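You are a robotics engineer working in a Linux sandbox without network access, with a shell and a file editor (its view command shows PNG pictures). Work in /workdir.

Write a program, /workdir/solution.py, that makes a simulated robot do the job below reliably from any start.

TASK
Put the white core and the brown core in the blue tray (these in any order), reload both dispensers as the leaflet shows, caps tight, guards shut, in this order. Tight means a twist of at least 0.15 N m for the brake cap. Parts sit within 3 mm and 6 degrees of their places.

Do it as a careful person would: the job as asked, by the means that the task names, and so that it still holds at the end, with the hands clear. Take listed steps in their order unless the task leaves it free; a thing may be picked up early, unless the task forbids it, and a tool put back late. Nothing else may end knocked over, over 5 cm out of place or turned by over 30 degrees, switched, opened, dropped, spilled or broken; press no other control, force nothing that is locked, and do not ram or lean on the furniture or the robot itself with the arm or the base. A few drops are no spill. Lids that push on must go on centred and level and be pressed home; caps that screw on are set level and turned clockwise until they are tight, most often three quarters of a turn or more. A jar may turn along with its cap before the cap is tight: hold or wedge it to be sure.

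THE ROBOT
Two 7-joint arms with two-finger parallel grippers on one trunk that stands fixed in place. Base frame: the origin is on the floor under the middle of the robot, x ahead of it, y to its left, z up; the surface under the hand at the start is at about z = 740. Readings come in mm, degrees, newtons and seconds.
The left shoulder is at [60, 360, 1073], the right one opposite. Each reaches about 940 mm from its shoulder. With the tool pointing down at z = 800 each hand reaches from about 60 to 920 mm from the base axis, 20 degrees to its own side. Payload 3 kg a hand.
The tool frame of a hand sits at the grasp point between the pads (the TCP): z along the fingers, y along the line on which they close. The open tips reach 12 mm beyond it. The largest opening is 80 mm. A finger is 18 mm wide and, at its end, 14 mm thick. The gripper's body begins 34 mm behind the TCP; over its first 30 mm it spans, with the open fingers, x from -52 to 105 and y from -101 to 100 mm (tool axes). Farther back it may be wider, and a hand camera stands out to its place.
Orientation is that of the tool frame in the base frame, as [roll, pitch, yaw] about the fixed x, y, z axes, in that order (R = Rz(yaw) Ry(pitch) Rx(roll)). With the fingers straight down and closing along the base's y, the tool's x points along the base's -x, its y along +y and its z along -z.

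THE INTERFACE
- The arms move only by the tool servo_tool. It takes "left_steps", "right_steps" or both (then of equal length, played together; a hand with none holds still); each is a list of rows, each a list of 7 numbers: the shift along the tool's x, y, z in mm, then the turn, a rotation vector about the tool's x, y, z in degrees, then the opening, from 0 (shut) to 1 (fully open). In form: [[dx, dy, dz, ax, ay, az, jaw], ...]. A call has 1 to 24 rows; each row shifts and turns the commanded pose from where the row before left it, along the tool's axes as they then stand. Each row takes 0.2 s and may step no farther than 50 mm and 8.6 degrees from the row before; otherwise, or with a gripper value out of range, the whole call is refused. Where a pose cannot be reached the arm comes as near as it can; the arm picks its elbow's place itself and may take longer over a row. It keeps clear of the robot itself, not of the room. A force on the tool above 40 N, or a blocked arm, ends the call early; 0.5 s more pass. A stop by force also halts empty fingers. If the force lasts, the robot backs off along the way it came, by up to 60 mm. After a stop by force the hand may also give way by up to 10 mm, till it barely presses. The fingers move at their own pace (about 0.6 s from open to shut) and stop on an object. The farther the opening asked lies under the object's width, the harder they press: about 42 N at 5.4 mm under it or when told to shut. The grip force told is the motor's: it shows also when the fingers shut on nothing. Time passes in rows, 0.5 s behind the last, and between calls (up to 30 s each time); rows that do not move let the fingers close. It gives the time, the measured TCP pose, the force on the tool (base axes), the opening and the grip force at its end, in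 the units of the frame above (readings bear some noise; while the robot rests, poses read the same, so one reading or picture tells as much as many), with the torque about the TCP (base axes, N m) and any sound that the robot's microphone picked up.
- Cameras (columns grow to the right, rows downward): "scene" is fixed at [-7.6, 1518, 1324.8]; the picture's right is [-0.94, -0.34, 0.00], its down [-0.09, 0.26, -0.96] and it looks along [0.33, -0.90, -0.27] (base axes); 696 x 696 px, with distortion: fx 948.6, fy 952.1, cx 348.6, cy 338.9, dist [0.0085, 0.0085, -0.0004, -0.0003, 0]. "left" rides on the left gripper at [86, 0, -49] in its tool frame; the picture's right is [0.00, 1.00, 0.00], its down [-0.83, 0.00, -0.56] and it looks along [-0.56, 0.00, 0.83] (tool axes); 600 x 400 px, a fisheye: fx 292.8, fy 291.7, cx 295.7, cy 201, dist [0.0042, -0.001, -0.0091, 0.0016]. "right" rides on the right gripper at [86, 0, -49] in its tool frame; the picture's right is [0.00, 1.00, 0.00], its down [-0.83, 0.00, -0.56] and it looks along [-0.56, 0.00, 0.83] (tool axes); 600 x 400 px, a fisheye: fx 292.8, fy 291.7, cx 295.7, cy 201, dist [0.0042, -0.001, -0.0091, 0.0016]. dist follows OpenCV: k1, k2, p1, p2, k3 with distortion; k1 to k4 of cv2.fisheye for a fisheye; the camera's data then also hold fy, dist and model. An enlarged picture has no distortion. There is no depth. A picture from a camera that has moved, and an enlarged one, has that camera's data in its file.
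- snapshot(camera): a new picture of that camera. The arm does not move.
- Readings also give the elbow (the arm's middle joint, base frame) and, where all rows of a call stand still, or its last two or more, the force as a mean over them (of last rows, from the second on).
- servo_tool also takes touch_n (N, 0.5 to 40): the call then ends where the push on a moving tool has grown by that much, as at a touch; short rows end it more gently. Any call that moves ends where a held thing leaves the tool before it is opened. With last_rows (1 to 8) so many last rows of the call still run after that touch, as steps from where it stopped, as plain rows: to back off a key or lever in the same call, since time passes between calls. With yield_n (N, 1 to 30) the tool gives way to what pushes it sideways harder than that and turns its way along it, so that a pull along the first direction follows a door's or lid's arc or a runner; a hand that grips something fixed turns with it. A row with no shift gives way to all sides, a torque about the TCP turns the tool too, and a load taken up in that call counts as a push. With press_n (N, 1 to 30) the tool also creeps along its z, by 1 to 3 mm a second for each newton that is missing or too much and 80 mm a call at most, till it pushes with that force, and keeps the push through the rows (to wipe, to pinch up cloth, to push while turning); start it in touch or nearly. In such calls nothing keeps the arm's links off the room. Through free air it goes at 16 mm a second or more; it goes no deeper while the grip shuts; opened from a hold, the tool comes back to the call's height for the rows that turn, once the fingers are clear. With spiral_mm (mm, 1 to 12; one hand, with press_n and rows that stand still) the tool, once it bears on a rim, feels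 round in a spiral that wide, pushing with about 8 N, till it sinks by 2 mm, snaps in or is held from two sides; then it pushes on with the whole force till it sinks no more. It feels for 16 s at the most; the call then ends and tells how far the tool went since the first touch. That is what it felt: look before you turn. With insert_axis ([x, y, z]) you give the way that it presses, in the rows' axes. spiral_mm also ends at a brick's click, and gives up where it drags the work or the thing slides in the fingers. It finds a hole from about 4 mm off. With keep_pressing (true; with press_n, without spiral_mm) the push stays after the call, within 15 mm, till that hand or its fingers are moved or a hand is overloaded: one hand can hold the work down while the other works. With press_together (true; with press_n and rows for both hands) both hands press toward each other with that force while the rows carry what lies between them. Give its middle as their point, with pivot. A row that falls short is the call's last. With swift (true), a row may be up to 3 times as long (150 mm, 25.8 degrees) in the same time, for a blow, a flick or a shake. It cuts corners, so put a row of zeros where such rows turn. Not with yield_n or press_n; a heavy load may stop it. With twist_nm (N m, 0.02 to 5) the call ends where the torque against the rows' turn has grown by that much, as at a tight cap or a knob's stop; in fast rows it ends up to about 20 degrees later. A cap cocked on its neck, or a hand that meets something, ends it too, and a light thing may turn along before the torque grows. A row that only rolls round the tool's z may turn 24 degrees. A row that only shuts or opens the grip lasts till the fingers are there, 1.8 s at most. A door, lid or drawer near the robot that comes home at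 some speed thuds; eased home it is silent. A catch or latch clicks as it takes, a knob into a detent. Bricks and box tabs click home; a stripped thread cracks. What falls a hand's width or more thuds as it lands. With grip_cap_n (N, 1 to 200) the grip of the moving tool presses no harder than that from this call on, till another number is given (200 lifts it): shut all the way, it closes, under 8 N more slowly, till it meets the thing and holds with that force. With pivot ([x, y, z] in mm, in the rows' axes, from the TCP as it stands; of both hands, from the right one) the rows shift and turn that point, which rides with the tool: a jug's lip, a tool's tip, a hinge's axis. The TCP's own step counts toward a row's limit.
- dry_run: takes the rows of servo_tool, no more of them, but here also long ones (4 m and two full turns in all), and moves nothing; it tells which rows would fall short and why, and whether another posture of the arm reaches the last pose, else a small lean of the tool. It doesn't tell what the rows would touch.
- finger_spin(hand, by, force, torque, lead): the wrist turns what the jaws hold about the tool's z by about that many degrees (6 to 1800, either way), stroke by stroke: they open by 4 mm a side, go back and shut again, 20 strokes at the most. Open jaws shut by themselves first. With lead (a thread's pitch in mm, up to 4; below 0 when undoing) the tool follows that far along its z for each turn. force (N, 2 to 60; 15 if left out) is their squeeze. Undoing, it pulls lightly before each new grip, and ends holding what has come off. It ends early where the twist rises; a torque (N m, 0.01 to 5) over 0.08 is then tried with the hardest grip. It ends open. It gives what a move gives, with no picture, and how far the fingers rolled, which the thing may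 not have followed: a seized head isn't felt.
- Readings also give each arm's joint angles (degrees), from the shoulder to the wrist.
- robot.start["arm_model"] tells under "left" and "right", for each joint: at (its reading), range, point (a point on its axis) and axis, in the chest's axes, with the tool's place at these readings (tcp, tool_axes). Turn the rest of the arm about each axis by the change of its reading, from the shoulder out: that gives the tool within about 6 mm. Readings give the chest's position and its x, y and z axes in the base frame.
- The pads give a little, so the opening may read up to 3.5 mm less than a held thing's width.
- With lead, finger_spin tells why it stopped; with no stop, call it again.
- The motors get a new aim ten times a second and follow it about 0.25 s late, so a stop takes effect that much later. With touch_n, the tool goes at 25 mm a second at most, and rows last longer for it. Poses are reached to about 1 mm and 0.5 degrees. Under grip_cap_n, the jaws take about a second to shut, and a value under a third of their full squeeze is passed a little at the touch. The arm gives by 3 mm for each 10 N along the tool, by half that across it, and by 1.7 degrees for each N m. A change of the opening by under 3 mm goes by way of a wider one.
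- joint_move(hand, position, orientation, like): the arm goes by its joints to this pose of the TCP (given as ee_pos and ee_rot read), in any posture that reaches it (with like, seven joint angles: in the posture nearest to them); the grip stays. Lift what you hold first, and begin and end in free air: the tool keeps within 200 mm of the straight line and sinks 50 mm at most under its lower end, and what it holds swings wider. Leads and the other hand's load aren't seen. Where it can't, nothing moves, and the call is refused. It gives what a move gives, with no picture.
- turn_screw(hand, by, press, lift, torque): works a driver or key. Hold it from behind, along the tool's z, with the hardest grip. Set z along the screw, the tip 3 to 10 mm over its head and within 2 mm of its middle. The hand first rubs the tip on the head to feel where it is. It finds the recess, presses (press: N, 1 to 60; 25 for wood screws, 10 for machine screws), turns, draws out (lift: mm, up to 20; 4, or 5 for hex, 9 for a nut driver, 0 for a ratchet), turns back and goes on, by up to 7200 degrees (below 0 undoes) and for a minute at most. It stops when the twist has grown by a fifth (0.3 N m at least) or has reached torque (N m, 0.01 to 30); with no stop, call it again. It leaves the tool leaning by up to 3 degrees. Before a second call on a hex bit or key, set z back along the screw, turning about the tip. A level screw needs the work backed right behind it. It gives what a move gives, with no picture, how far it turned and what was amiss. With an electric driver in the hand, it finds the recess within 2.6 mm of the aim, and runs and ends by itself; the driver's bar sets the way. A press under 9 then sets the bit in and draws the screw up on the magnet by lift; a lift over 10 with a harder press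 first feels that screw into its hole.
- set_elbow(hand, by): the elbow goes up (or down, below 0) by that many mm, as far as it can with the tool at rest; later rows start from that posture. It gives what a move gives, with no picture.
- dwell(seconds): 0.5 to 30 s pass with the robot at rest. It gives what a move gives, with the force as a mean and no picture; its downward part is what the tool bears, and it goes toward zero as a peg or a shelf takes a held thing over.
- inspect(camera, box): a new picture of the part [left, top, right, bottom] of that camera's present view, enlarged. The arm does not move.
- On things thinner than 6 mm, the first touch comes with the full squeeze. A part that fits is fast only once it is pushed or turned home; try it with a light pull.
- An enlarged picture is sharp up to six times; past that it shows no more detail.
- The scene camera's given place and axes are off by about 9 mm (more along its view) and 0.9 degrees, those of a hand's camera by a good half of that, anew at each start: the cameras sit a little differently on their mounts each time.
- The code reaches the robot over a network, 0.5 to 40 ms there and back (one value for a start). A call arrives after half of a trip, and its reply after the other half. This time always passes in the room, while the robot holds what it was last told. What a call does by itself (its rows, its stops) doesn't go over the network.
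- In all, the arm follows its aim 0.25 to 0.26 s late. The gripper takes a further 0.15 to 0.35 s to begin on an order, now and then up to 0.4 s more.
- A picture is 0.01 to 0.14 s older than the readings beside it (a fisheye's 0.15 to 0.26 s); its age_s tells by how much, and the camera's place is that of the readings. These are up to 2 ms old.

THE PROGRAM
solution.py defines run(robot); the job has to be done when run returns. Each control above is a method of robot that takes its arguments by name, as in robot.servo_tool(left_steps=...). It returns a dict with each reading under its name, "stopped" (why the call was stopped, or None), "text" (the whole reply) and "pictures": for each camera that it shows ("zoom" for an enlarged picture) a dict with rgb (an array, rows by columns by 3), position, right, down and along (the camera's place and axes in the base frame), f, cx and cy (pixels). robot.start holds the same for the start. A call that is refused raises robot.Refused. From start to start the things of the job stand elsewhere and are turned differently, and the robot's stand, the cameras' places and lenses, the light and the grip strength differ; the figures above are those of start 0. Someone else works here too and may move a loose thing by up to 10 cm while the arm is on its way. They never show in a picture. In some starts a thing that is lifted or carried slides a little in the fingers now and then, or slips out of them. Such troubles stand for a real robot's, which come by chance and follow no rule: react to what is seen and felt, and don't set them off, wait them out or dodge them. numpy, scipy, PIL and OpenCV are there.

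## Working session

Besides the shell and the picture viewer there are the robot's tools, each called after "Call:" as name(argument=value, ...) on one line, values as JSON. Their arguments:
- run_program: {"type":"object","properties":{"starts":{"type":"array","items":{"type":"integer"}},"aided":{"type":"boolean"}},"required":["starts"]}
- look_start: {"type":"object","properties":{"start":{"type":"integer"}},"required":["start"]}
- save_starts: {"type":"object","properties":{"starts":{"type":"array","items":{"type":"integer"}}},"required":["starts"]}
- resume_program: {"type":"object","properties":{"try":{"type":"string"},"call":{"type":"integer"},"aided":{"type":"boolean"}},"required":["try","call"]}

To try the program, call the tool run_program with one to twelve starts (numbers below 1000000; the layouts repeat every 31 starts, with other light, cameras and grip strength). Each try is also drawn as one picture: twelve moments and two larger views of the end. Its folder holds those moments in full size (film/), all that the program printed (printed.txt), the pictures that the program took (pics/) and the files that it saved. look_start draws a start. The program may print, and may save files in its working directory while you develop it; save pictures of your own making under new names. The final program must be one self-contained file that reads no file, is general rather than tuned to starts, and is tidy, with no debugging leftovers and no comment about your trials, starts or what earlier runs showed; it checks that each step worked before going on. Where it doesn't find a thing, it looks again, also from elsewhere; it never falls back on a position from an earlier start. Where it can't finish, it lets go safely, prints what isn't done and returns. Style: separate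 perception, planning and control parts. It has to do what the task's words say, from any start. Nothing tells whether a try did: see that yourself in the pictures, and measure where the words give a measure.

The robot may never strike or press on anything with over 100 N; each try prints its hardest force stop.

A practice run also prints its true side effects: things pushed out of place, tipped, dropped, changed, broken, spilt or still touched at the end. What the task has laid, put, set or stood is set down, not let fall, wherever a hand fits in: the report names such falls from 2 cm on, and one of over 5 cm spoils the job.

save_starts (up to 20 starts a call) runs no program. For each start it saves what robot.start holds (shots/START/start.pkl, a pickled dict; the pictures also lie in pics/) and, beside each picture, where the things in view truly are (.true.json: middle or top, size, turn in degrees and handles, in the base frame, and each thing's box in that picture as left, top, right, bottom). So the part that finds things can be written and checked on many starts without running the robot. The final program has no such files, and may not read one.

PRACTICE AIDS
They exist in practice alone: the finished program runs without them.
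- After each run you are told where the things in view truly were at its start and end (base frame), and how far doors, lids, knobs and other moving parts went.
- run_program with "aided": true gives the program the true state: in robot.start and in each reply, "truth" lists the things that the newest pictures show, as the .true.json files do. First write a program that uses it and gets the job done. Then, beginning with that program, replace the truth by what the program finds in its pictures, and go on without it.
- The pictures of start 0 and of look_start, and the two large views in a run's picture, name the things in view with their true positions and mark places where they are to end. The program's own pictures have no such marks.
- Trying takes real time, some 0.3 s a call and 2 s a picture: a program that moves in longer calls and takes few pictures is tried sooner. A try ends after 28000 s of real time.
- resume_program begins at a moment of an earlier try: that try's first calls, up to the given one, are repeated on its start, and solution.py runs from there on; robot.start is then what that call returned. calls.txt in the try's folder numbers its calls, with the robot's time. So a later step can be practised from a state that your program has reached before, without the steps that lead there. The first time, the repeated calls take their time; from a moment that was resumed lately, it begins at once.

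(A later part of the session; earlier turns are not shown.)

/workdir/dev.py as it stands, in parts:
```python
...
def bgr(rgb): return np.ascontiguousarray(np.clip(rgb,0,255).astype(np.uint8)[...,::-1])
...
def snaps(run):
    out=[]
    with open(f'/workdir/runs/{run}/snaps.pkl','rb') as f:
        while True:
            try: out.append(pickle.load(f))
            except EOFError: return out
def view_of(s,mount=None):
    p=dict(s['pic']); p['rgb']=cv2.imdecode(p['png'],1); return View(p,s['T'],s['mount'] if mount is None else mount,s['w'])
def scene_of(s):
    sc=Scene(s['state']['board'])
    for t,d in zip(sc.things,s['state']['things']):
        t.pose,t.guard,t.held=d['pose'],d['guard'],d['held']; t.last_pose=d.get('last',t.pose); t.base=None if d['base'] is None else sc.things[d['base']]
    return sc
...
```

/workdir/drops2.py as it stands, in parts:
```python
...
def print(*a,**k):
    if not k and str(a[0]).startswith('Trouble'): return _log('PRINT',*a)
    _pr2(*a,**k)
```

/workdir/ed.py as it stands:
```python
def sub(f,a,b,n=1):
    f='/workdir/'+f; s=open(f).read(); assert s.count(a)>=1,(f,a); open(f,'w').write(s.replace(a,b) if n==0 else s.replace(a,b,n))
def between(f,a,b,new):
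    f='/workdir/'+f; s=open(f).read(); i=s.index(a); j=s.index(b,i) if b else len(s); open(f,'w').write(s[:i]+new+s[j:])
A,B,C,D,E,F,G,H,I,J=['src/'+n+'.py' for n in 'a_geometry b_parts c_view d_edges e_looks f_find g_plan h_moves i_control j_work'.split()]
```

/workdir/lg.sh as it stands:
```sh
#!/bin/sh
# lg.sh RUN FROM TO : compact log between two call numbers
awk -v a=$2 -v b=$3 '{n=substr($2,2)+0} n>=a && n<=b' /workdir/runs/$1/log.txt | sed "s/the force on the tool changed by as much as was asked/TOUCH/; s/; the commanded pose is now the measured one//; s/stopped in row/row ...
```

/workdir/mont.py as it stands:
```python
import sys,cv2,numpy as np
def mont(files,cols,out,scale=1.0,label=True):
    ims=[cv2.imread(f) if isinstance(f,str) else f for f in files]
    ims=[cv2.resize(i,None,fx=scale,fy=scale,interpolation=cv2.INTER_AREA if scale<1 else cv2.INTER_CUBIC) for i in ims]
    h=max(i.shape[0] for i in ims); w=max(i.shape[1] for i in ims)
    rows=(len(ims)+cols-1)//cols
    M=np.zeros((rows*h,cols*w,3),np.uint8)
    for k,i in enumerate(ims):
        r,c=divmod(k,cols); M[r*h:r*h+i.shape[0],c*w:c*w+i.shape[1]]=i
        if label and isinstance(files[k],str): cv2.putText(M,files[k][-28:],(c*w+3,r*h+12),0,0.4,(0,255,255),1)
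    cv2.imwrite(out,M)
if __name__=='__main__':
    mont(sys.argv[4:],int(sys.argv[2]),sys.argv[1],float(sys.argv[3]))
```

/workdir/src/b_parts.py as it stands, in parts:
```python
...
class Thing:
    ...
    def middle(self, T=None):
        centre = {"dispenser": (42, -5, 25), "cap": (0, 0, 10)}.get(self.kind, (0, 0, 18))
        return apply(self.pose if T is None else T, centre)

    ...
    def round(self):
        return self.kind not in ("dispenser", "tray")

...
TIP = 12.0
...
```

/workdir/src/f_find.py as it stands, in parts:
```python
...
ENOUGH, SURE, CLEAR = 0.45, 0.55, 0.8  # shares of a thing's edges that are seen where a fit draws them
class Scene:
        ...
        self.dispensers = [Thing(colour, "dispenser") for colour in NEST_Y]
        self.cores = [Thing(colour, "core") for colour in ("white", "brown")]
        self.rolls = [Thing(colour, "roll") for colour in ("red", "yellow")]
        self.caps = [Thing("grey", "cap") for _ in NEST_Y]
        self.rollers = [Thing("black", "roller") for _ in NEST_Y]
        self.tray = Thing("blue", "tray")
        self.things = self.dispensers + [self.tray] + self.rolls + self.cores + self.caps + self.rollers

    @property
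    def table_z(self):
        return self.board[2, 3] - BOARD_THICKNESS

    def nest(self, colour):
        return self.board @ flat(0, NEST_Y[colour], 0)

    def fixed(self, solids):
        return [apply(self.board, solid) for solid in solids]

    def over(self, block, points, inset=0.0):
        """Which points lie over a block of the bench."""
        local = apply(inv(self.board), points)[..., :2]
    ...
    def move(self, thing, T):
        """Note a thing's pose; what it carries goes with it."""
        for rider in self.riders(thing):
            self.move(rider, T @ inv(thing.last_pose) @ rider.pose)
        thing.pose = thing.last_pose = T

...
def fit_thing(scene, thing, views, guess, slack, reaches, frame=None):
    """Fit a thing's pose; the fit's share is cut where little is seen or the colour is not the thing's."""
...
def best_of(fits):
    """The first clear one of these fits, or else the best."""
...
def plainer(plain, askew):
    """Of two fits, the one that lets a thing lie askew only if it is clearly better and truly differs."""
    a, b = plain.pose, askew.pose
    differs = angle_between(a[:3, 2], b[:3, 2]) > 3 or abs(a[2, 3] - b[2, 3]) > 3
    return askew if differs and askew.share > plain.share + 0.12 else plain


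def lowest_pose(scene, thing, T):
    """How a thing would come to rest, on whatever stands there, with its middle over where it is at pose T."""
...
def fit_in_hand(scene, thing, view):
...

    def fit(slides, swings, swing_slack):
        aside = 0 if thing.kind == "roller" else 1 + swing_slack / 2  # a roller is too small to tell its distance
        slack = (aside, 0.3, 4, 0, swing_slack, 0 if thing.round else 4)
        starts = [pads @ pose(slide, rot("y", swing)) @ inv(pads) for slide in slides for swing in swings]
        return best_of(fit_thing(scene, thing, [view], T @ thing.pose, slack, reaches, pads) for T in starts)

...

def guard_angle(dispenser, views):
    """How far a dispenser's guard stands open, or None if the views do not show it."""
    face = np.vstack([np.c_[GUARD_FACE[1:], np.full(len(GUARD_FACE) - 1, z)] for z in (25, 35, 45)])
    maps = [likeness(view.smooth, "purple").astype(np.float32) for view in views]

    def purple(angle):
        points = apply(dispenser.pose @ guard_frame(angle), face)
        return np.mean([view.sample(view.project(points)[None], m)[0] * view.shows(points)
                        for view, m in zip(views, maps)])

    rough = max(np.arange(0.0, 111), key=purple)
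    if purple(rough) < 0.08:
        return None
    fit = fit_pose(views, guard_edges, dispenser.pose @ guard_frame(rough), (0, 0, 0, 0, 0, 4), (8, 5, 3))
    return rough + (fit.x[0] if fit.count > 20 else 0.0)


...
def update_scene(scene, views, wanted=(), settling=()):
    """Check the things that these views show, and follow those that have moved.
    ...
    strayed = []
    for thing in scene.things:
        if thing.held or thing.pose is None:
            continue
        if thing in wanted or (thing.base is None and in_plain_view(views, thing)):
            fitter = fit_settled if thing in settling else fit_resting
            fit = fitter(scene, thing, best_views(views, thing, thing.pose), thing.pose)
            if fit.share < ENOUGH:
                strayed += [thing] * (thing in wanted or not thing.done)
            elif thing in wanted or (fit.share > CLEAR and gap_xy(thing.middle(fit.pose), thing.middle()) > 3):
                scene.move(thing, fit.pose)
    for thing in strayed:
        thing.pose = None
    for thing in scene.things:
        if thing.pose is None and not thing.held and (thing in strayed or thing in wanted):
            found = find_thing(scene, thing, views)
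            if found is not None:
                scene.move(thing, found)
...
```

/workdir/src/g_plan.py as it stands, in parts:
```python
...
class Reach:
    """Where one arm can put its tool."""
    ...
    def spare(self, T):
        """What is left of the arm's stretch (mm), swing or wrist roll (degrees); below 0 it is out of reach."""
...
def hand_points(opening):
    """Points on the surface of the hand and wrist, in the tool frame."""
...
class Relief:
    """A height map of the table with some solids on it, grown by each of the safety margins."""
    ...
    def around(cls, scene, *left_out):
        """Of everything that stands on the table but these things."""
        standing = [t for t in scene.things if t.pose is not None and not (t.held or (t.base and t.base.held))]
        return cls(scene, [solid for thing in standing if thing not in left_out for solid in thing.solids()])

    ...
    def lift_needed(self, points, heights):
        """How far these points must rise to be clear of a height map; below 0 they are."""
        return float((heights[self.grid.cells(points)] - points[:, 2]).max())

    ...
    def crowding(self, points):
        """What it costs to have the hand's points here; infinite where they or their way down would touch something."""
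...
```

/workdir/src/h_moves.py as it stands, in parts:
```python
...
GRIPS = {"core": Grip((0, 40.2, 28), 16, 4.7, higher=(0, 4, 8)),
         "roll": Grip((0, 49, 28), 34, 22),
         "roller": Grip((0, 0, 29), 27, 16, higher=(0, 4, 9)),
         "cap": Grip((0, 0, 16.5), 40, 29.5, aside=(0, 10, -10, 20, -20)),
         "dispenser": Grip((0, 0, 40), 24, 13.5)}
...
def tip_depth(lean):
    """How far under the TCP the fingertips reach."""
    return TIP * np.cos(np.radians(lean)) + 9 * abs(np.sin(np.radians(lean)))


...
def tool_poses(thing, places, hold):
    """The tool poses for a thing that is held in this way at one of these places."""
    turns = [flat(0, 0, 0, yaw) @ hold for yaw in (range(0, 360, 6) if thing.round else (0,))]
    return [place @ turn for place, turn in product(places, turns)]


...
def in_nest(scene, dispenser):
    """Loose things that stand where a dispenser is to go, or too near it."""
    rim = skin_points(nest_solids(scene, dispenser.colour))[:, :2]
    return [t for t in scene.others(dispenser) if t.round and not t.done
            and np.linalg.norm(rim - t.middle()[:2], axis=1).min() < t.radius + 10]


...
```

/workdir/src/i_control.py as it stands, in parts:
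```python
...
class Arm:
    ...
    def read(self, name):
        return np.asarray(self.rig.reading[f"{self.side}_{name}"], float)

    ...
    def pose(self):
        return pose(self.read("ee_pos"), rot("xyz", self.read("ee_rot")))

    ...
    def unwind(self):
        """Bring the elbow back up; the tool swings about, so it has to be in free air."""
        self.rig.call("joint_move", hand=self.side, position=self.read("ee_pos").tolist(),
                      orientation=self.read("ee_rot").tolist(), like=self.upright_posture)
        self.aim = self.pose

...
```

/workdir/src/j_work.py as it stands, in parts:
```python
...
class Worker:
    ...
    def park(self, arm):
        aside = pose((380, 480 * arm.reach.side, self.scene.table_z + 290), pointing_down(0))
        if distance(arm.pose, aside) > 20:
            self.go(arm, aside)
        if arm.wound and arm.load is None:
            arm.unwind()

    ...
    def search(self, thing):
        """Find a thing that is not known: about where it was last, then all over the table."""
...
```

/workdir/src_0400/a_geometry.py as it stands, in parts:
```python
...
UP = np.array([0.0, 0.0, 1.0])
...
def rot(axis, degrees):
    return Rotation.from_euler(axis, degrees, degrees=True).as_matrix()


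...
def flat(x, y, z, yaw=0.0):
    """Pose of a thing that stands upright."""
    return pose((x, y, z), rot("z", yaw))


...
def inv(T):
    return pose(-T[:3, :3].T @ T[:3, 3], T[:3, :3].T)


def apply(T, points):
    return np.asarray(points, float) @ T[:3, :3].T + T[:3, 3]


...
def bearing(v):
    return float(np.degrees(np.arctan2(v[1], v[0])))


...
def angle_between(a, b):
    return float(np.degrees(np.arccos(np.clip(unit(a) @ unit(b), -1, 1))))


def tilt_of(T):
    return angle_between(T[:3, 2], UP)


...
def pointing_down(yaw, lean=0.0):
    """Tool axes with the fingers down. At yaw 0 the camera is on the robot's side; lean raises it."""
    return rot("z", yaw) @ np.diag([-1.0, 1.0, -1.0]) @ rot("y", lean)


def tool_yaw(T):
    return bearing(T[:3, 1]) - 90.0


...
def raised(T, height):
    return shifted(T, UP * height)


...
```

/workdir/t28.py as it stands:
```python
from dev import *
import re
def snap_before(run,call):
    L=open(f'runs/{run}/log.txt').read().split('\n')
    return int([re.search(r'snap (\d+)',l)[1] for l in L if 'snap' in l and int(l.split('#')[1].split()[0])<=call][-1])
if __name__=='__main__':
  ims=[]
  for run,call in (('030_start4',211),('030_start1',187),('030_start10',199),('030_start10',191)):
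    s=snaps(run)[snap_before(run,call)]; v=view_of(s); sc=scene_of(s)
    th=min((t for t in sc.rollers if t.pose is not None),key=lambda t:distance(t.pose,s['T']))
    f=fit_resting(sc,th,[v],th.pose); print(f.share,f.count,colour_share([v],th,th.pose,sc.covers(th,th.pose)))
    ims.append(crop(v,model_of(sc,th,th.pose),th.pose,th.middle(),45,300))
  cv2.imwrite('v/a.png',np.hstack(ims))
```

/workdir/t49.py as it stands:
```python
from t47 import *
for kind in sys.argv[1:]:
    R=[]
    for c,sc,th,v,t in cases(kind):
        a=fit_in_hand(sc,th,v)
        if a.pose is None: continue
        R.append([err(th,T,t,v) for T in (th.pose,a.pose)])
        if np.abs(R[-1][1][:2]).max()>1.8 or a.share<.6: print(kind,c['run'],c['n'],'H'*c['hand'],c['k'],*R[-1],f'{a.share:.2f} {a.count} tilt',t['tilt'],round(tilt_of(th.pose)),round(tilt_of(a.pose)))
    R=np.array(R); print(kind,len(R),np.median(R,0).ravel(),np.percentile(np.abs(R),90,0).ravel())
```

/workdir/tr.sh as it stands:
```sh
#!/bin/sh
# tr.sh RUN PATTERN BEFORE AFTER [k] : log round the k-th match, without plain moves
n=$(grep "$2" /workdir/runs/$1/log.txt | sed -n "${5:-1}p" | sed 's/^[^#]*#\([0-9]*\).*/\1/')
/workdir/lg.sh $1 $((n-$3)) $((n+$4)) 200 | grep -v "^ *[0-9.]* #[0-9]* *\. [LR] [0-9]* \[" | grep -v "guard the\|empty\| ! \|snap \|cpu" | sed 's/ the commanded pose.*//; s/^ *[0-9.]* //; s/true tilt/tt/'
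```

```bash
cd /workdir && ./tr.sh 038_start10 "DROP the grey" 12 28 | cut -c1-170; echo; ./tr.sh 038_start19 "DROP the grey" 2 50 | cut -c1-170; echo;  ./tr.sh 038_start19 "DROP the grey" 2 24 2 | cut -c1-170; echo; ./tr.sh 038_start26 "DROP the grey" 2 105 | cut -c1-170 | grep -v TOUCH; grep -h "\. [LR] [0-9]* *\[ *38[01]\.[0-9]* *-\?4[78][0-9]\.[0-9]* *10[23][0-9]" runs/03[4-8]*/log.txt | wc -l
```

```text
#498 . L 2 {'grip_cap_n': 10.0} [693. 15. 820.6] [179.9 0.1 89.4] F [-1.1 0. -0.6] w 28.7 J [17 49 14] 
#499 . L 2 {'grip_cap_n': 200.0} [692.9 14.8 820.9] [179.9 0.1 88.9] F [-0.4 -0.2 0.6] w 39.8 J [17 49 14] 
#500 = tighten True
#500 PRINT Working on: a cap onto the orange dispenser
#500 > carry the grey cap its place on the stud
#500 > pick the grey cap [cost 4.4 spare 16 in 1 open 40]
#504 see the grey cap: [889. 391.2 739.9] yaw 0.0 tilt 0.0 | err [-0. 0.2 0.4] tt 0 moved [-2.3 -1.8 0. ]
#507 . L 14 t4 [889.6 392.5 757.7] [179.7 20.1 168. ] F [ 0.1 -0.4 1.9] w 39.9 J [-3 71 1] 
#508 DROP the grey cap [889. 391.2 794.8]
#510 PRINT Trouble: ethe grey cap
#522 see the grey cap: [888.2 388.8 739.9] yaw 0.0 tilt 0.0 | err [ 0.2 -0.2 0.4] tt 0 
#522 > carry the grey cap its place on the stud
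#522 > pick the grey cap [cost 4.2 spare 18 in 1 open 40]
#525 see the grey cap: NONE 
#525 PRINT Trouble: things are not where they were
#535 see the grey cap: [925.1 344. 739.9] yaw 0.0 tilt 0.0 | err [ 0.1 -0. 0.4] tt 0 
#535 > carry the grey cap its place on the stud
#535 > make_room the grey cap its place on the stud
#535 PRINT Trouble: no hand can get at it

#539 . L 14 t4 [627.3 260.7 755.2] [180. 0.1 179.8] F [ 1.2 -0.2 2.6] w 39.6 J [ 48 45 -36] 
#540 DROP the grey cap [624.6 262.3 774.3]
#542 PRINT Trouble: ethe grey cap
#552 see the grey cap: [620.8 262.4 739.8] yaw 0.0 tilt 0.0 | err [-0.2 0.4 0.3] tt 0 
#552 > carry the grey cap its place on the stud
#552 > pick the grey cap [cost 0.0 spare 87 in 1 open 40]
#556 see the grey cap: [620.9 262.6 739.8] yaw 0.0 tilt 0.0 | err [-0.1 0.6 0.3] tt 0 moved [0. 0.2 0. ]
#559 . L 14 t4 [620.5 260.5 756.7] [-179.7 0. 180. ] F [-0.3 -0.1 -1.1] w 39.3 J [ 142 -50 -133] 
#561 > set_down left its place on the stud
#563 PRINT Trouble: the left arm fell short
#563 > put_aside left
#565 . L 19 t4 [501.6 258.9 756.8] [-179.8 0.2 48.2] F [0.1 1.4 0.6] w 28.9 J [ 109 -81 -107] row 17 TOUCH;
#568 . L joint 0 {'position': [379.7, 481.9, 1030.2], 'orientation': [-180.0, -0.1, 179.9], 'like': [6.4, 2.7, 5.5, 116.3, -0.3, 61.0, 12.1]} [ 379.5 481.6 1029.8] [180. 
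#577 see the grey cap: [501.1 258.4 739.8] yaw 0.0 tilt 0.0 | err [ 0.1 -0.6 0.3] tt 0 
#577 > carry the grey cap its place on the stud
#577 > pick the grey cap [cost 0.2 spare 60 in 1 open 40]
#581 see the grey cap: [501.3 258.4 739.8] yaw 0.0 tilt 0.0 | err [ 0.3 -0.6 0.3] tt 0 moved [ 0.2 -0. 0. ]
#583 . L 14 t4 [502.2 258.4 755.4] [-179.9 0.4 48.3] F [ 0.3 -0.7 -0.1] w 39.6 J [23 25 -7] 
#585 PRINT Trouble: the fingers did not shut on it

#672 . L 14 t4 [788.7 337.3 758.5] [-179.7 -24.9 30.3] F [-1. -0.3 0.3] w 40.2 J [ 4 52 -3] 
#674 > set_down left its place on the stud
#674 DROP the grey cap [482.1 144.7 872.8]
#676 PRINT Trouble: ethe grey cap
#686 see the grey cap: [385.4 136. 759.2] yaw 0.3 tilt 0.4 | err [-0.6 -0. 19.7] tt 180 
#686 > carry the grey cap its place on the stud
#686 > pick the grey cap [cost 0.0 spare 51 in 1 open 40]
#689 see the grey cap: [386.1 135.9 759.2] yaw 0.3 tilt 0.4 | err [ 0. -0.2 19.7] tt 180 moved [ 0.6 -0.2 0. ]
#692 . L 11 t4 [386.2 134.8 778.1] [ 179.6 -0.1 -179.2] F [0.4 0.9 0.6] w 40.0 J [41 16 -4] 
#694 PRINT Trouble: the fingers did not shut on it

#395 . L 14 t4 [675.9 288.7 757.3] [ 179.9 -0.3 -179.6] F [ 0.6 -0.6 -0.3] w 39.5 J [-1 41 7] 
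#397 > set_down left its place on the stud
#397 DROP the grey cap [674.5 -5. 900.9]
#399 PRINT Trouble: ethe grey cap
#410 see the grey cap: [681.5 -30. 788.3] yaw -19.6 tilt 57.4 | err [0. 0.2 0.5] tt 58 
#410 > carry the grey cap its place on the stud
#410 > pick the grey cap [cost 11.9 spare 43 in 2 open 60]
#413 . R joint 0 {'position': [382.3, -480.6, 1032.9], 'orientation': [-179.3, 0.3, -179.6], 'like': [5.8, -5.5, 5.4, 132.3, 0.7, 53.2, 10.7]} [ 382.2 -481.1 1032.4] [-17
#416 see the grey cap: [681.7 -29.8 788.3] yaw -19.6 tilt 57.4 | err [0.2 0.4 0.5] tt 58 moved [0.2 0.2 0. ]
#419 . L 17 t4 [699.4 -24.5 800.2] [170. 31.2 37. ] F [0.8 0.2 0.5] w 60.4 J [21 61 5] 
#421 > set_down left its place on the stud
#424 in hand share 0.16 n 35 moved [ 4.3 -0.2 -1.6] the grey cap: [578.2 -78.3 870.9] yaw -47.8 tilt 0.4 | err [ 8.2 -0.4 -3.6] tt 59
#427 in hand share 0.27 n 35 moved [ 0.2 0.9 -6.4] the grey cap: [ 619.6 -150.3 865.4] yaw 26.1 tilt 14.8 | err [ 0.6 1.9 -8.5] tt 58
#431 in hand share 0.13 n 27 moved [-1. -2.7 -2.9] the grey cap: [667.9 -21.1 869.7] yaw -152.7 tilt 0.3 | err [-2.1 -6.2 -4.8] tt 59
#431 PRINT Trouble: it hangs askew in the fingers
#431 > put_aside left
#444 see the grey cap: [536.6 -23.7 740.1] yaw 0.0 tilt 0.0 | err [0.6 0.3 0.6] tt 0 
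#444 > carry the grey cap its place on the stud
#444 > pick the grey cap [cost 0.0 spare 46 in 1 open 40]
#450 see the grey cap: [536.1 -23.9 740.1] yaw 0.0 tilt 0.0 | err [0.1 0.1 0.6] tt 0 moved [-0.5 -0.2 0. ]
#454 . L 14 t4 [536.8 -23.8 756.3] [-179.5 0.1 0.4] F [ 0.3 -0.4 0.2] w 40.2 J [ 163 -69 -118] 
#456 > set_down left its place on the stud
#458 PRINT Trouble: the left arm fell short
#458 > put_aside left
#464 . L joint 0 {'position': [378.5, 480.6, 1029.1], 'orientation': [-179.8, -0.1, -179.7], 'like': [4.6, -2.8, 7.2, 123.7, 0.4, 59.1, 11.6]} [ 378.6 480.8 1029. ] [-180
#474 see the grey cap: [510.6 9.9 740.1] yaw 0.0 tilt 0.0 | err [-0.4 -0.1 0.6] tt 0 
#474 > carry the grey cap its place on the stud
#474 > pick the grey cap [cost 0.0 spare 40 in 1 open 40]
#477 see the grey cap: [510.7 9.9 740.1] yaw 0.0 tilt 0.0 | err [-0.3 -0.1 0.6] tt 0 moved [0.1 0. 0. ]
#481 . L 14 t4 [510.7 9.7 756.1] [-179.7 -0.1 -179.5] F [ 1. 0.2 -0.1] w 40.0 J [47 36 -8] 
#483 > set_down left its place on the stud
#486 in hand share 0.69 n 85 moved [-0.4 0.3 0. ] the grey cap: [674.4 -82.9 899.1] yaw 0.5 tilt 0.4 | err [0.5 0.1 0.6] tt 0
#486 see the teal dispenser: [643. -84.9 752.3] yaw 0.1 tilt 0.0 guard 70 | err [-0.8 0.2 -4.7] tt 0 yaw err 0.1 moved [ 0.1 -0.1 0. ]
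#486 SEE-OTHER the red roll: [643. -85. 764.3] yaw -5.9 tilt 0.0 | err [-0. 1. 0.8] tt 0 moved [ 0.1 -0.1 0. ]
#486 SEE-OTHER the black roller: [729.5 -81.1 764.3] yaw 120.1 tilt 0.0 | err [ 0.5 -0.1 1.3] tt 0 moved [0.1 0.1 0. ]
#491 in hand share 0.78 n 96 moved [ 0.1 -0. 0.3] the grey cap: [674.1 -81.9 902. ] yaw 0.5 tilt 0.4 | err [0.1 0.1 0.5] tt 1
#491 see the teal dispenser: [643. -84.8 752.3] yaw 0.2 tilt 0.0 guard 70 | err [-0.8 0.3 -4.7] tt 0 yaw err 0.2 moved [-0.1 0. 0. ]
#491 SEE-OTHER the red roll: [642.9 -84.9 764.3] yaw -5.8 tilt 0.0 | err [-0.1 1.1 0.8] tt 0 moved [-0.1 0. 0. ]
#491 SEE-OTHER the black roller: [729.4 -80.9 764.3] yaw 120.2 tilt 0.0 | err [0.4 0.1 1.3] tt 0 moved [-0.1 0.2 0. ]
#496 in hand share 0.78 n 96 moved [-0.1 -0.2 -0. ] the grey cap: [674.4 -82.9 903.1] yaw 0.5 tilt 0.4 | err [ 0.4 0.1 -0.4] tt 1
#496 see the teal dispenser: [643.1 -84.4 752.3] yaw 0.3 tilt 0.0 guard 69 | err [-0.8 0.8 -4.7] tt 0 yaw err 0.3 moved [0.1 0.4 0. ]
#496 SEE-OTHER the red roll: [643. -84.5 764.3] yaw -5.7 tilt 0.0 | err [-0. 1.5 0.8] tt 0 moved [0.1 0.4 0. ]
#496 SEE-OTHER the black roller: [729.5 -80.4 764.3] yaw 120.3 tilt 0.0 | err [0.5 0.6 1.3] tt 0 moved [0.1 0.6 0. ]
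#498 SKIP the grey cap
#498 PRINT Trouble: it does not go into its place on the stud
#498 > put_aside left
#502 PRINT Working on: a cap onto the orange dispenser
#502 > carry the grey cap its place on the stud
#502 > pick the grey cap [cost 3.0 spare 31 in 1 open 40]
0
```

```bash
cd /workdir && python - <<'E'
import re,glob,numpy as np,collections
J=[]
for f in glob.glob('runs/03[4-8]*/log.txt'):
    for l in open(f):
        m=re.search(r'\. ([LR]) servo \d+ +\[(.*?)\].* J \[(.*?)\]',l)
        if m:
            p=np.array(m[2].split(),float)
            if abs(p[0]-380)<4 and abs(abs(p[1])-480)<4: J.append(np.array(m[3].split(),float)*([1,1,1] if m[1]=='L' else [-1,1,-1]))
J=np.array(J); print(len(J))
for lo in range(-90,100,15):
    k=(J[:,2]>=lo)&(J[:,2]<lo+15)
    if k.any(): print(lo,k.sum(),J[k].mean(0).round())
E
```

```text
488
-75 1 [ 56. -83. -61.]
-60 34 [ 34. -55. -51.]
-45 49 [ 28. -44. -39.]
-30 86 [ 17. -37. -21.]
-15 88 [  7. -35.  -9.]
0 107 [ -3. -35.   8.]
15 62 [ -7. -37.  21.]
30 25 [-36. -43.  38.]
45 10 [-36. -57.  52.]
```

```bash
cd /workdir && ./lg.sh 038_start19 583 585 200; ./lg.sh 038_start26 483 498 170 | grep -v "SEE\|see\|snap\|guard"; cat > t52.py <<'E'
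from t28 import *
import dev
def reaches(): return [Reach(np.array([60.,s*360,1073])) for s in (1,-1)]
def state_after(run,call):
    S=snaps(run); return scene_of(S[snap_before(run,call)+1])
if __name__=='__main__':
    S=snaps('038_start10'); sc=scene_of(S[snap_before('038_start10',535)]); cap=[c for c in sc.caps if c.pose is None][0]
    sc.move(cap,flat(925,344,740)); rel=Relief.around(sc,cap); r=reaches()[0]
    for lean in (20,30,35,40,45,50,55,60,-30,-40):
        hold=pose(GRIPS['cap'].point+UP*(tip_depth(lean)-TIP),pointing_down(0,lean))
        Ts=tool_poses(cap,[cap.pose],hold); sp=[min(r.spare(T),r.spare(raised(T,72))) for T in Ts]
        i=np.argsort(sp)[::-1][:6]
        print(lean,[(round(tool_yaw(Ts[k])),round(sp[k]),round(min(99,rel.crowding(apply(Ts[k],hand_points(40)))))) for k in i])
E
python t52.py; grep -h "see the grey cap" runs/0[23]*/log.txt | sed 's/.*cap: \[//; s/\].*//' | awk '$1>880{print int($1/3)*3, int($2/5)*5}' | sort -n | uniq | tr '\n' ';'
```

```text
1180.2 #583 . L 14 t4 [502.2 258.4 755.4] [-179.9 0.4 48.3] F [ 0.3 -0.7 -0.1] w 39.6 J [23 25 -7] 
1181.7 #584 . L 2 [501.6 259.1 755.3] [-179.9 0.4 48.3] F [-0.4 -1.1 -0.1] w 0.0 J [23 25 -7] 
1183.0 #585 . L 2 [501.6 259. 755.4] [-180. 0.4 48.3] F [ 0.1 -0.6 -0.2] w 40.0 J [23 25 -7] 
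1183.0 #585 ! pick Trouble the fingers did not shut on it
1183.0 #585 ! carry Trouble the fingers did not shut on it
1183.0 #585 PRINT Trouble: the fingers did not shut on it
1183.0 #585 > empty_hands False
 957.0 #483 . L 6 [510.5 9.8 801. ] [-179.7 -0.1 -179.5] F [ 0.1 0.5 -0.5] w 28.8 J [ 49 30 -10] 
 957.0 #483 > set_down left its place on the stud
 960.3 #484 . L 12 [674.8 -83.1 915.2] [-179.6 -0.1 -179.5] F [-0.2 -0.3 0. ] w 28.8 J [ 42 48 -10] 
 961.3 #486 in hand share 0.69 n 85 moved [-0.4 0.3 0. ] the grey cap: [674.4 -82.9 899.1] yaw 0.5 tilt 0.4 | err [0.5 0.1 0.6] true tilt 0
 964.5 #487 . L 6 [644.4 -84.4 853.4] [ 179.9 0.2 -179.5] F [-0.3 0.5 6.4] w 28.8 J [ 46 48 -12] 
 965.5 #488 . L 4 t4 [644.1 -84.4 853.5] [ 179.9 0.3 -179.5] F [0. 0.2 1.4] w 28.8 J [ 46 48 -12] row 2 TOUCH; the commanded pose now lies on the row's line, as far along
 967.7 #489 . L 6 [674.2 -82. 917.7] [-179.7 0. -179.5] F [-0.4 0.1 -1.1] w 28.8 J [ 43 48 -12] 
 968.7 #491 in hand share 0.78 n 96 moved [ 0.1 -0. 0.3] the grey cap: [674.1 -81.9 902. ] yaw 0.5 tilt 0.4 | err [0.1 0.1 0.5] true tilt 1
 971.9 #492 . L 6 [643.6 -84.5 853.9] [-179.7 0.1 -179.5] F [-0.6 -1.1 1.5] w 28.8 J [ 45 48 -11] 
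 972.8 #493 . L 4 t4 [643.9 -84. 853.8] [-179.7 0.1 -179.5] F [-0.1 -0.6 2. ] w 28.8 J [ 45 48 -11] row 2 TOUCH; the commanded pose now lies on the row's line, as far alo
 975.0 #494 . L 6 [674.6 -82.9 919. ] [-179.7 0.1 -179.5] F [ 0. -0.8 1.1] w 28.8 J [ 43 48 -11] 
 976.0 #496 in hand share 0.78 n 96 moved [-0.1 -0.2 -0. ] the grey cap: [674.4 -82.9 903.1] yaw 0.5 tilt 0.4 | err [ 0.4 0.1 -0.4] true tilt 1
 979.0 #497 . L 6 [643.4 -83.9 854.3] [-179.7 0.1 -179.5] F [ 0.2 -0.8 1.9] w 28.8 J [ 45 47 -10] 
 980.0 #498 . L 4 t4 [643.7 -83.4 853.3] [-179.8 0.1 -179.4] F [-0.4 0.7 1.7] w 28.8 J [ 45 48 -10] row 2 TOUCH; the commanded pose now lies on the row's line, as far alo
 980.0 #498 ! set_down Trouble it does not go into its place on the stud
 980.0 #498 ! carry Trouble it does not go into its place on the stud
 980.0 #498 SKIP the grey cap
 980.0 #498 PRINT Trouble: it does not go into its place on the stud
 980.0 #498 > empty_hands False
 980.0 #498 > put_aside left
20 [(-180, -14, 99), (-186, -14, 99), (-174, -15, 99), (-192, -15, 99), (-168, -16, 99), (-198, -17, 99)]
30 [(-180, 5, 99), (-174, 4, 99), (-168, 3, 99), (-186, 1, 99), (-162, 1, 99), (-156, -2, 99)]
35 [(-174, 11, 99), (-168, 10, 99), (-180, 8, 99), (-162, 8, 99), (-156, 5, 99), (-150, 1, 99)]
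40 [(-174, 15, 99), (-168, 14, 99), (-162, 13, 99), (-156, 10, 99), (-180, 8, 99), (-150, 7, 99)]
45 [(-168, 17, 99), (-162, 16, 99), (-174, 15, 99), (-156, 14, 99), (-150, 10, 99), (-180, 8, 99)]
50 [(-168, 18, 99), (-162, 17, 99), (-156, 16, 99), (-174, 16, 99), (-150, 13, 99), (-180, 8, 99)]
55 [(-162, 17, 99), (-156, 17, 99), (-168, 17, 99), (-174, 15, 99), (-150, 14, 99), (-144, 10, 99)]
60 [(-156, 17, 99), (-162, 17, 99), (-150, 15, 99), (-168, 15, 99), (-174, 12, 99), (-144, 11, 99)]
-30 [(0, 5, 99), (-6, 5, 99), (6, 4, 99), (-12, 4, 99), (12, 3, 99), (-18, 2, 99)]
-40 [(0, 15, 99), (-6, 15, 99), (6, 15, 99), (-12, 15, 99), (12, 14, 99), (-18, 13, 99)]
882 260;888 295;888 305;888 375;888 385;888 390;891 295;891 375;891 490;897 325;900 255;903 255;903 265;906 295;918 265;918 320;921 320;921 325;924 340;924 460;1020 0;1095 0;1320 0;
```

```bash
cd /workdir && python - <<'E'
from t28 import *
run='038_start26'; S=snaps(run); n=snap_before(run,486)
cv2.imwrite('v/a.png',np.vstack([np.hstack([bgr(view_of(S[i]).rgb) for i in (n,n+1)]),np.hstack([bgr(view_of(S[i]).rgb) for i in (n-3,n-2)])]))
for t in S[n]['truth']: print(t['name'],t.get('centre'),t.get('tilt'))
E
ls runs/038_start26/film; grep -n "^48[5-9]\|^49[0-9]" runs/038_start26/calls.txt | head -3
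```

```text
white core [833.0, -340.0, 762.0] 0
scrap tray None None
brown core [854.0, -434.0, 762.0] 0
orange hand dispenser [691.0, 61.0, 798.0] 12
pressure roller [729.0, -81.0, 781.0] 0
yellow refill roll [664.0, 96.0, 790.0] 12
teal hand dispenser [688.0, -85.0, 782.0] 0
pressure roller [721.0, 32.0, 803.0] 12
red refill roll [643.0, -86.0, 781.0] 0
brake cap [878.0, 335.0, 751.0] 0
brake cap [674.0, -83.0, 910.0] 0
orange hand dispenser guard [675.0, -41.0, 819.0] None
teal hand dispenser guard [739.0, -167.0, 782.0] None
leaflet [891.0, -22.0, 873.0] 0
blue tray [845.0, -386.0, 755.0] 0
end stop [635.0, -710.0, 773.0] 0
00_0s.png
01_44s.png
02_129s.png
03_186s.png
04_262s.png
05_376s.png
06_582s.png
07_809s.png
08_1001s.png
09_1183s.png
10_1459s.png
11_1632s.png
485:485 961.3 s dwell
486:486 961.3 s snapshot
487:487 964.5 s servo_tool
```

View /workdir/v/a.png

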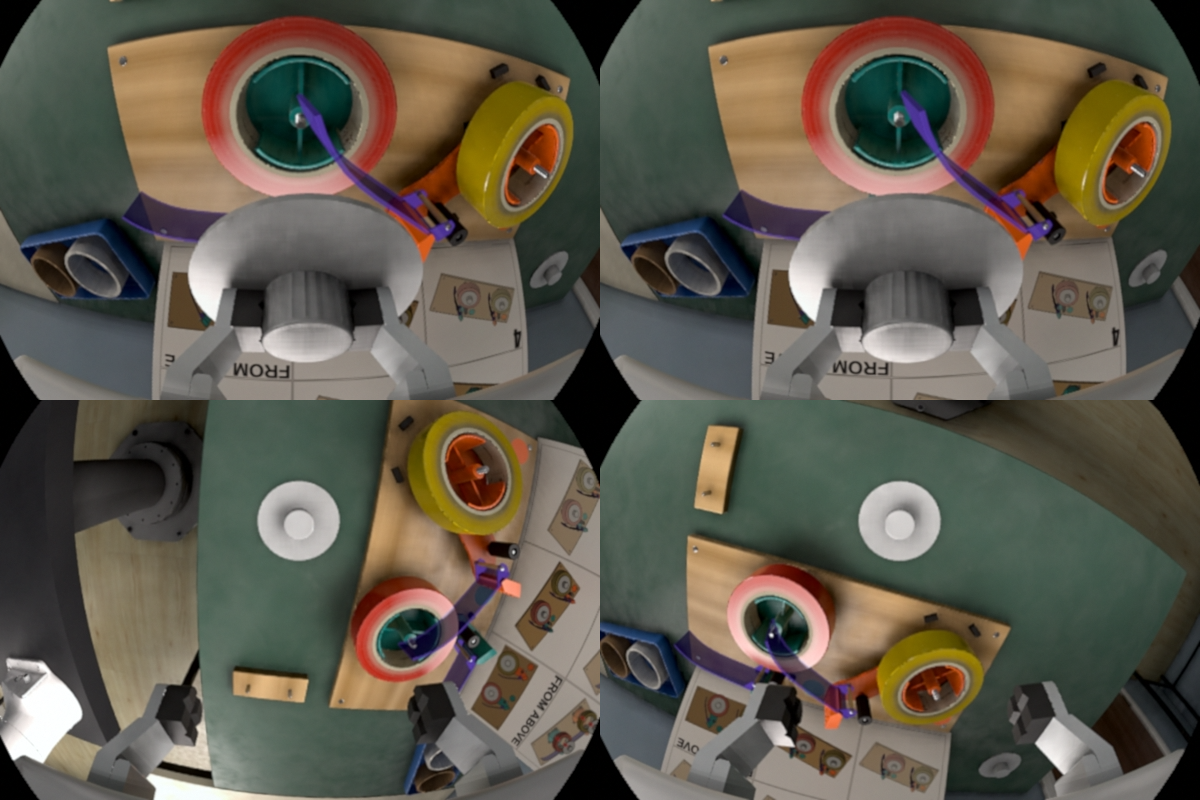

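```bash
cd /workdir && cat > e54.py <<'E'
from ed import *
between(F,'    def fit(slides, swings, swing_slack):','def guard_angle','''    def fit(slides, swings, aside, swing_slack):
        slack = (aside, 0.3, 4, 0, swing_slack, 0 if thing.round else 0.7)
        starts = [pads @ pose(slide, rot("y", swing)) @ inv(pads) for slide in slides for swing in swings]
        return best_of(fit_thing(scene, thing, [view], T @ thing.pose, slack, reaches, pads) for T in starts)

    if thing.kind == "roller":  # too small for one picture to tell its distance or its tilt
        return fit([(0, 0, slide) for slide in (0, 6, 12, -6)], (0,), 0, 0)
    best = fit([(0, 0, 0)], (0,), 1, 0)
    if best.share < CLEAR:
        slid = fit(((0, 0, 6), (0, 0, 12), (6, 0, 0), (-6, 0, 0), (0, 0, -6)), (0,), 1, 0)
        best = slid if slid.share > best.share + 0.15 else best
    return best if best.share > CLEAR else plainer(best, fit(((0, 0, 0), (0, 0, 6)), (0, 12, -12), 3.5, 5))


''')
sub(F,'''                strayed += [thing] * (thing in wanted or not thing.done)
''','''                strayed += [thing] * (thing in wanted or not thing.done or len(views) > 1)
''')
sub(H,'''if t.round and not t.done
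''','''if t.round and not t.done and t.base is not dispenser
''')
sub(I,'''    @property
    def wound(self):
        """Whether the upper arm has twisted so far that its joints may come to their ends."""
        return abs(self.read("joint angles")[2]) > 55
''','''    def wound(self, limit):
        """Whether the arm is empty and its upper arm has twisted by more than this, toward its joints' ends."""
        return self.load is None and abs(self.read("joint angles")[2]) > limit
''')
sub(J,'''        if arm.wound and arm.load is None:
            arm.unwind()''','''        if arm.wound(25):
            arm.unwind()''')
sub(J,'''        if arm.wound and arm.load is None:
            self.park(arm)''','''        if arm.wound(55):
            self.park(arm)''')
E
python e54.py; cat > t53.py <<'E'
from t52 import *
def stuck(run,call):
    S=snaps(run); n=snap_before(run,call); sc=scene_of(S[n]); views=[view_of(S[i]) for i in (n-2,n-1,n)]
    th=[t for t in sc.things if t.pose is None][0]; update_scene(sc,views,[th]); return sc,th,views
CASES=(('038_start1',333),('038_start23',253),('038_start23',304),('037_start18',None))
if __name__=='__main__':
  for run,call in CASES:
    if call is None:
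        L=open(f'runs/{run}/log.txt').read().split('\n'); call=int([l for l in L if 'see the black' in l and 'tilt 90' in l][0].split('#')[1].split()[0])
    sc,th,views=stuck(run,call); rel=Relief.around(sc,th)
    print(run,call,th.middle(),tilt_of(th.pose),fit_thing(sc,th,views,th.pose,(1,1,0,0,0,1),(3,)).share, [round(d.guard) for d in sc.dispensers])
    f=fit_thing(sc,th,views,lowest_pose(sc,th,th.pose),(8,8,5,6,6,6),(5,4,3)); print('  askew',th.middle(f.pose),tilt_of(f.pose),f.share)
    for name,P in (('flat',th.pose),('askew',f.pose)):
        th.pose=P; out=[]
        for sign,offset,extra,yaw in product((1,-1),(13,10,7,4,0),(0,10,-10,20),(0,12,-12)):
            fe=sign*P[:3,2]; R=pointing_down(bearing(fe)+yaw,angle_between(fe,UP)-90+extra); T=pose(th.middle()-offset*fe-3*R[:,2],R)
            h=apply(T,hand_points(27)); out.append((round(rel.lift_needed(h,rel.maps[2])+1.2,1),round(rel.lift_needed(h[:1],rel.maps[2])),sign,offset,extra,yaw,round(max(r.spare(T) for r in reaches()))))
        print('  ',name,sorted(out)[:4])
E
export OMP_NUM_THREADS=1 OPENBLAS_NUM_THREADS=1; python t53.py; python t49.py roller dispenser | grep -v "033_start1 \|start25 43\|start12 49"
```

```text
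038_start1 333 [764.25  53.08 760.47] 89.99999999999999 0.9745042492917847 [55, 72]
  askew [764.3   53.1  759.32] 88.7901125971207 0.9659090909090909
   flat [(6.4, -272, -1, 7, 0, 12, 32), (6.4, -272, 1, 13, 0, -12, -17), (9.1, -210, 1, 13, -10, -12, -20), (19.8, -282, -1, 13, 10, 12, 2)]
   askew [(7.5, -272, -1, 13, 0, -12, -17), (9.5, -219, -1, 13, -10, -12, -16), (18.6, -268, 1, 7, 0, 12, 36), (21.0, -280, 1, 10, 10, 12, 3)]
038_start23 253 [729.28 -59.12 761.15] 89.99999999999999 0.8087431693989071 [70, 69]
  askew [728.77 -59.06 766.15] 70.77150816777163 0.914364640883978
   flat [(16.2, -248, -1, 13, -10, 0, 39), (16.2, -231, 1, 13, 10, 12, 64), (17.1, -272, -1, 10, 0, 12, 14), (17.1, -272, -1, 13, 0, 12, 14)]
   askew [(11.9, -186, 1, 7, 0, 0, 53), (12.5, -239, -1, 10, -10, 12, 64), (12.9, -226, 1, 10, 0, 0, 54), (13.5, -289, -1, 13, 10, 0, 43)]
038_start23 304 [709.07  74.53 761.15] 89.99999999999999 0.9253333333333333 [70, 68]
  askew [709.05  74.73 763.33] 79.68239675570491 0.9946666666666667
   flat [(33.3, -248, 1, 10, -10, -12, 40), (34.0, -282, 1, 13, 10, 0, 0), (34.2, -272, 1, 7, 0, -12, 16), (34.2, -272, 1, 10, 0, -12, 18)]
   askew [(32.4, -180, 1, 10, -10, -12, 59), (32.9, -248, 1, 10, 0, -12, 41), (32.9, -180, 1, 13, -10, -12, 60), (33.2, -272, 1, 7, 10, -12, 17)]
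037_start18 120 [ 407.11 -121.88  748.62] 89.99999999999999 0.9415584415584416 [69, 70]
  askew [ 406.65 -121.84  746.96] 85.8012643825087 0.9430379746835443
   flat [(37.7, -271, 1, 0, 0, -12, 41), (37.7, -271, 1, 0, 0, 0, 53), (37.7, -271, 1, 0, 0, 12, 55), (37.7, -271, 1, 4, 0, -12, 40)]
   askew [(38.9, -249, -1, 13, -10, -12, 59), (39.0, -276, -1, 13, 0, -12, 54), (39.0, -276, -1, 13, 0, 0, 51), (39.0, -276, -1, 13, 0, 12, 39)]
roller 123 [ 0.21  0.12 -0.11  0.21  0.16  0.2 ] [1.13 0.65 1.58 1.13 0.58 1.3 ]
dispenser 038_start7 52  0 [-0.67  0.1  -0.55] [-1.21  0.13  0.41] 0.58 114 tilt 0 0 0
dispenser 87 [ 1.03 -0.23 -0.54  0.83 -0.12  0.41] [1.72 0.94 1.47 1.34 0.65 1.12]
```

```bash
cd /workdir && grep -c "open 46" runs/038*/log.txt | grep -v :0; ./tr.sh 038_start19 "DROP the black" 1 103 | cut -c1-170 | grep -v "TOUCH\|t4 \|set_down\|lower"; ./tr.sh 038_start26 "make_room" 40 32 | cut -c1-170 | grep -v "TOUCH\|t4 \|set_down\|lower"
```

```text
runs/038_start0/log.txt:1
runs/038_start19/log.txt:1
#202 DROP the black roller [ 466.9 -196.6 850. ]
#204 PRINT Trouble: ethe black roller
#214 see the black roller: [392.4 90.8 748.3] yaw -18.9 tilt 90.0 | err [ 26.4 243.9 0.3] tt 90 
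#214 > carry the black roller its place on the pin
#214 > make_room the black roller its place on the pin
#214 > carry the red roll a free place
#214 > pick the red roll [cost 0.0 spare 41 in 1 open 34]
#219 see the red roll: [396.8 54.8 739.8] yaw 0.0 tilt 0.0 | err [-0.2 -0.2 0.3] tt 0 moved [0.2 0. 0. ]
#219 SEE-OTHER the black roller: [330.1 79.7 739.8] yaw 0.0 tilt 0.0 | err [-52.9 238.7 9.8] tt 90 moved [-62.3 -11. -8.5]
#219 PRINT Trouble: things are not where they were
#228 see the red roll: [396.7 54.9 739.8] yaw 0.0 tilt 0.0 | err [-0.3 -0.1 0.3] tt 0 
#228 SEE-OTHER the black roller: [ 416.2 -109.1 757.6] yaw 149.3 tilt 87.5 | err [15.5 46.6 10.4] tt 90 moved [ 86.1 -188.9 17.8]
#228 > carry the black roller its place on the pin
#228 > make_room the black roller its place on the pin
#228 > carry the yellow roll a free place
#228 > pick the yellow roll [cost 0.4 spare 27 in 1 open 34]
#231 see the yellow roll: [392.7 -86.5 739.8] yaw 0.0 tilt 0.0 | err [ 0.7 -0.5 0.3] tt 0 moved [0.4 0.4 0. ]
#231 SEE-OTHER the black roller: [ 477.7 -118.7 748.3] yaw 90.5 tilt 90.0 | err [94.6 58.3 0.3] tt 90 moved [61.5 -9.6 -9.3]
#231 PRINT Trouble: things are not where they were
#241 see the yellow roll: [392.6 -86.8 739.8] yaw 0.0 tilt 0.0 | err [ 0.6 -0.8 0.3] tt 0 
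#241 SEE-OTHER the black roller: [ 364.5 -156.1 748.3] yaw 7.2 tilt 90.0 | err [-0.6 5.2 0.3] tt 90 moved [-113.2 -37.4 0. ]
#241 > carry the black roller its place on the pin
#241 > pick the black roller [cost 14.1 spare 43 in 1 open 46]
#244 see the black roller: [ 363.2 -153.6 748.3] yaw 9.2 tilt 90.0 | err [-2.1 8.2 0.3] tt 90 moved [-1.4 2.5 0. ]
#249 DROP the black roller [ 382. -157.7 789. ]
#251 PRINT Trouble: ethe black roller
#261 see the black roller: [ 358.2 -156.4 748.3] yaw 8.7 tilt 90.0 | err [-1. 5.3 0.3] tt 90 
#261 > carry the black roller its place on the pin
#261 > make_room the black roller its place on the pin
#261 > carry the yellow roll a free place
#261 > pick the yellow roll [cost 0.4 spare 27 in 1 open 34]
#266 see the yellow roll: [392.8 -86.4 739.8] yaw 0.0 tilt 0.0 | err [ 0.8 -0.4 0.3] tt 0 moved [0.2 0.5 0. ]
#266 SEE-OTHER the black roller: [ 478. -138.9 748.3] yaw 90.3 tilt 90.0 | err [100.9 38.1 0.3] tt 90 moved [119.7 17.5 0. ]
#266 PRINT Trouble: things are not where they were
#278 see the yellow roll: [392.6 -86.9 739.8] yaw 0.0 tilt 0.0 | err [ 0.6 -0.9 0.3] tt 0 
#278 SEE-OTHER the black roller: [400. 90.6 742.5] yaw -1.1 tilt 43.7 | err [ 31.8 240.8 7.5] tt 90 moved [-78. 229.4 -5.8]
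#278 > carry the black roller its place on the pin
#278 > make_room the black roller its place on the pin
#278 > carry the red roll a free place
#278 > pick the red roll [cost 0.0 spare 38 in 1 open 34]
#283 see the red roll: [396.8 54.9 739.8] yaw 0.0 tilt 0.0 | err [-0.2 -0.1 0.3] tt 0 moved [0.1 0. 0. ]
#291 in hand share 0.95 n 225 moved [ 0.6 -0.6 -0.2] the red roll: [406.8 287.2 813.4] yaw 0.1 tilt 0.1 | err [-0.2 0.2 -0.1] tt 0
#301 see the red roll: [461.6 274.9 739.8] yaw 0.0 tilt 0.0 | err [ 0.6 -0.1 0.3] tt 0 moved [-0.4 0.9 0. ]
#301 > carry the black roller its place on the pin
#301 > pick the black roller [cost 19.2 spare 48 in 1 open 27]
#304 see the black roller: NONE 
#304 SKIP the black roller
#304 PRINT Trouble: things are not where they were
#304 PRINT Working on: a roller onto the orange dispenser
#304 > carry the black roller its place on the pin
#304 > pick the black roller [cost 1.9 spare 54 in 1 open 27]
#608 in hand share 0.63 n 126 moved [0.1 0.2 1.1] the orange dispenser: [672.6 104.5 823.8] yaw -0.3 tilt 0.4 guard 79 | err [-1.1 -0.6 -3.3] tt 1 yaw err -0.3
#608 DROP the orange dispenser [674.1 105.3 862.6]
#610 PRINT Trouble: ethe orange dispenser
#621 see the orange dispenser: [652.9 99.2 766.3] yaw 4.4 tilt 8.7 guard 74 | err [-1.1 0.4 -5.2] tt 9 yaw err 1.4 
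#621 > carry the orange dispenser its nest
#621 > pick the orange dispenser [cost 0.0 spare 38 in 2 open 24]
#627 see the orange dispenser: [652.4 99.2 766.3] yaw 4.3 tilt 8.7 guard 74 | err [-1.6 0.4 -5.2] tt 9 yaw err 1.3 moved [-0.5 0. 0. ]
#636 in hand share 0.76 n 184 moved [ 0.9 -0.4 1.3] the orange dispenser: [612.8 105.8 823.7] yaw -0.2 tilt 0.4 guard 74 | err [-1. -0.6 -4.2] tt 0 yaw err 0.8
#645 see the orange dispenser: [642.9 105.7 752.3] yaw 0.3 tilt 0.0 guard 74 | err [-0.9 -0. -4.7] tt 0 yaw err 0.3 moved [0. 0.5 0. ]
#645 PRINT Working on: a roller onto the orange dispenser
#645 > carry the black roller its place on the pin
#645 > make_room the black roller its place on the pin
#645 PRINT Trouble: no hand can get at it
#655 see the black roller: [ 873. -488.4 749.3] yaw -16.2 tilt 54.9 | err [ 155.5 -398.2 -21.4] tt 0 
#655 > carry the black roller its place on the pin
#655 > make_room the black roller its place on the pin
#655 PRINT Trouble: no hand can get at it
#666 see the black roller: NONE 
```

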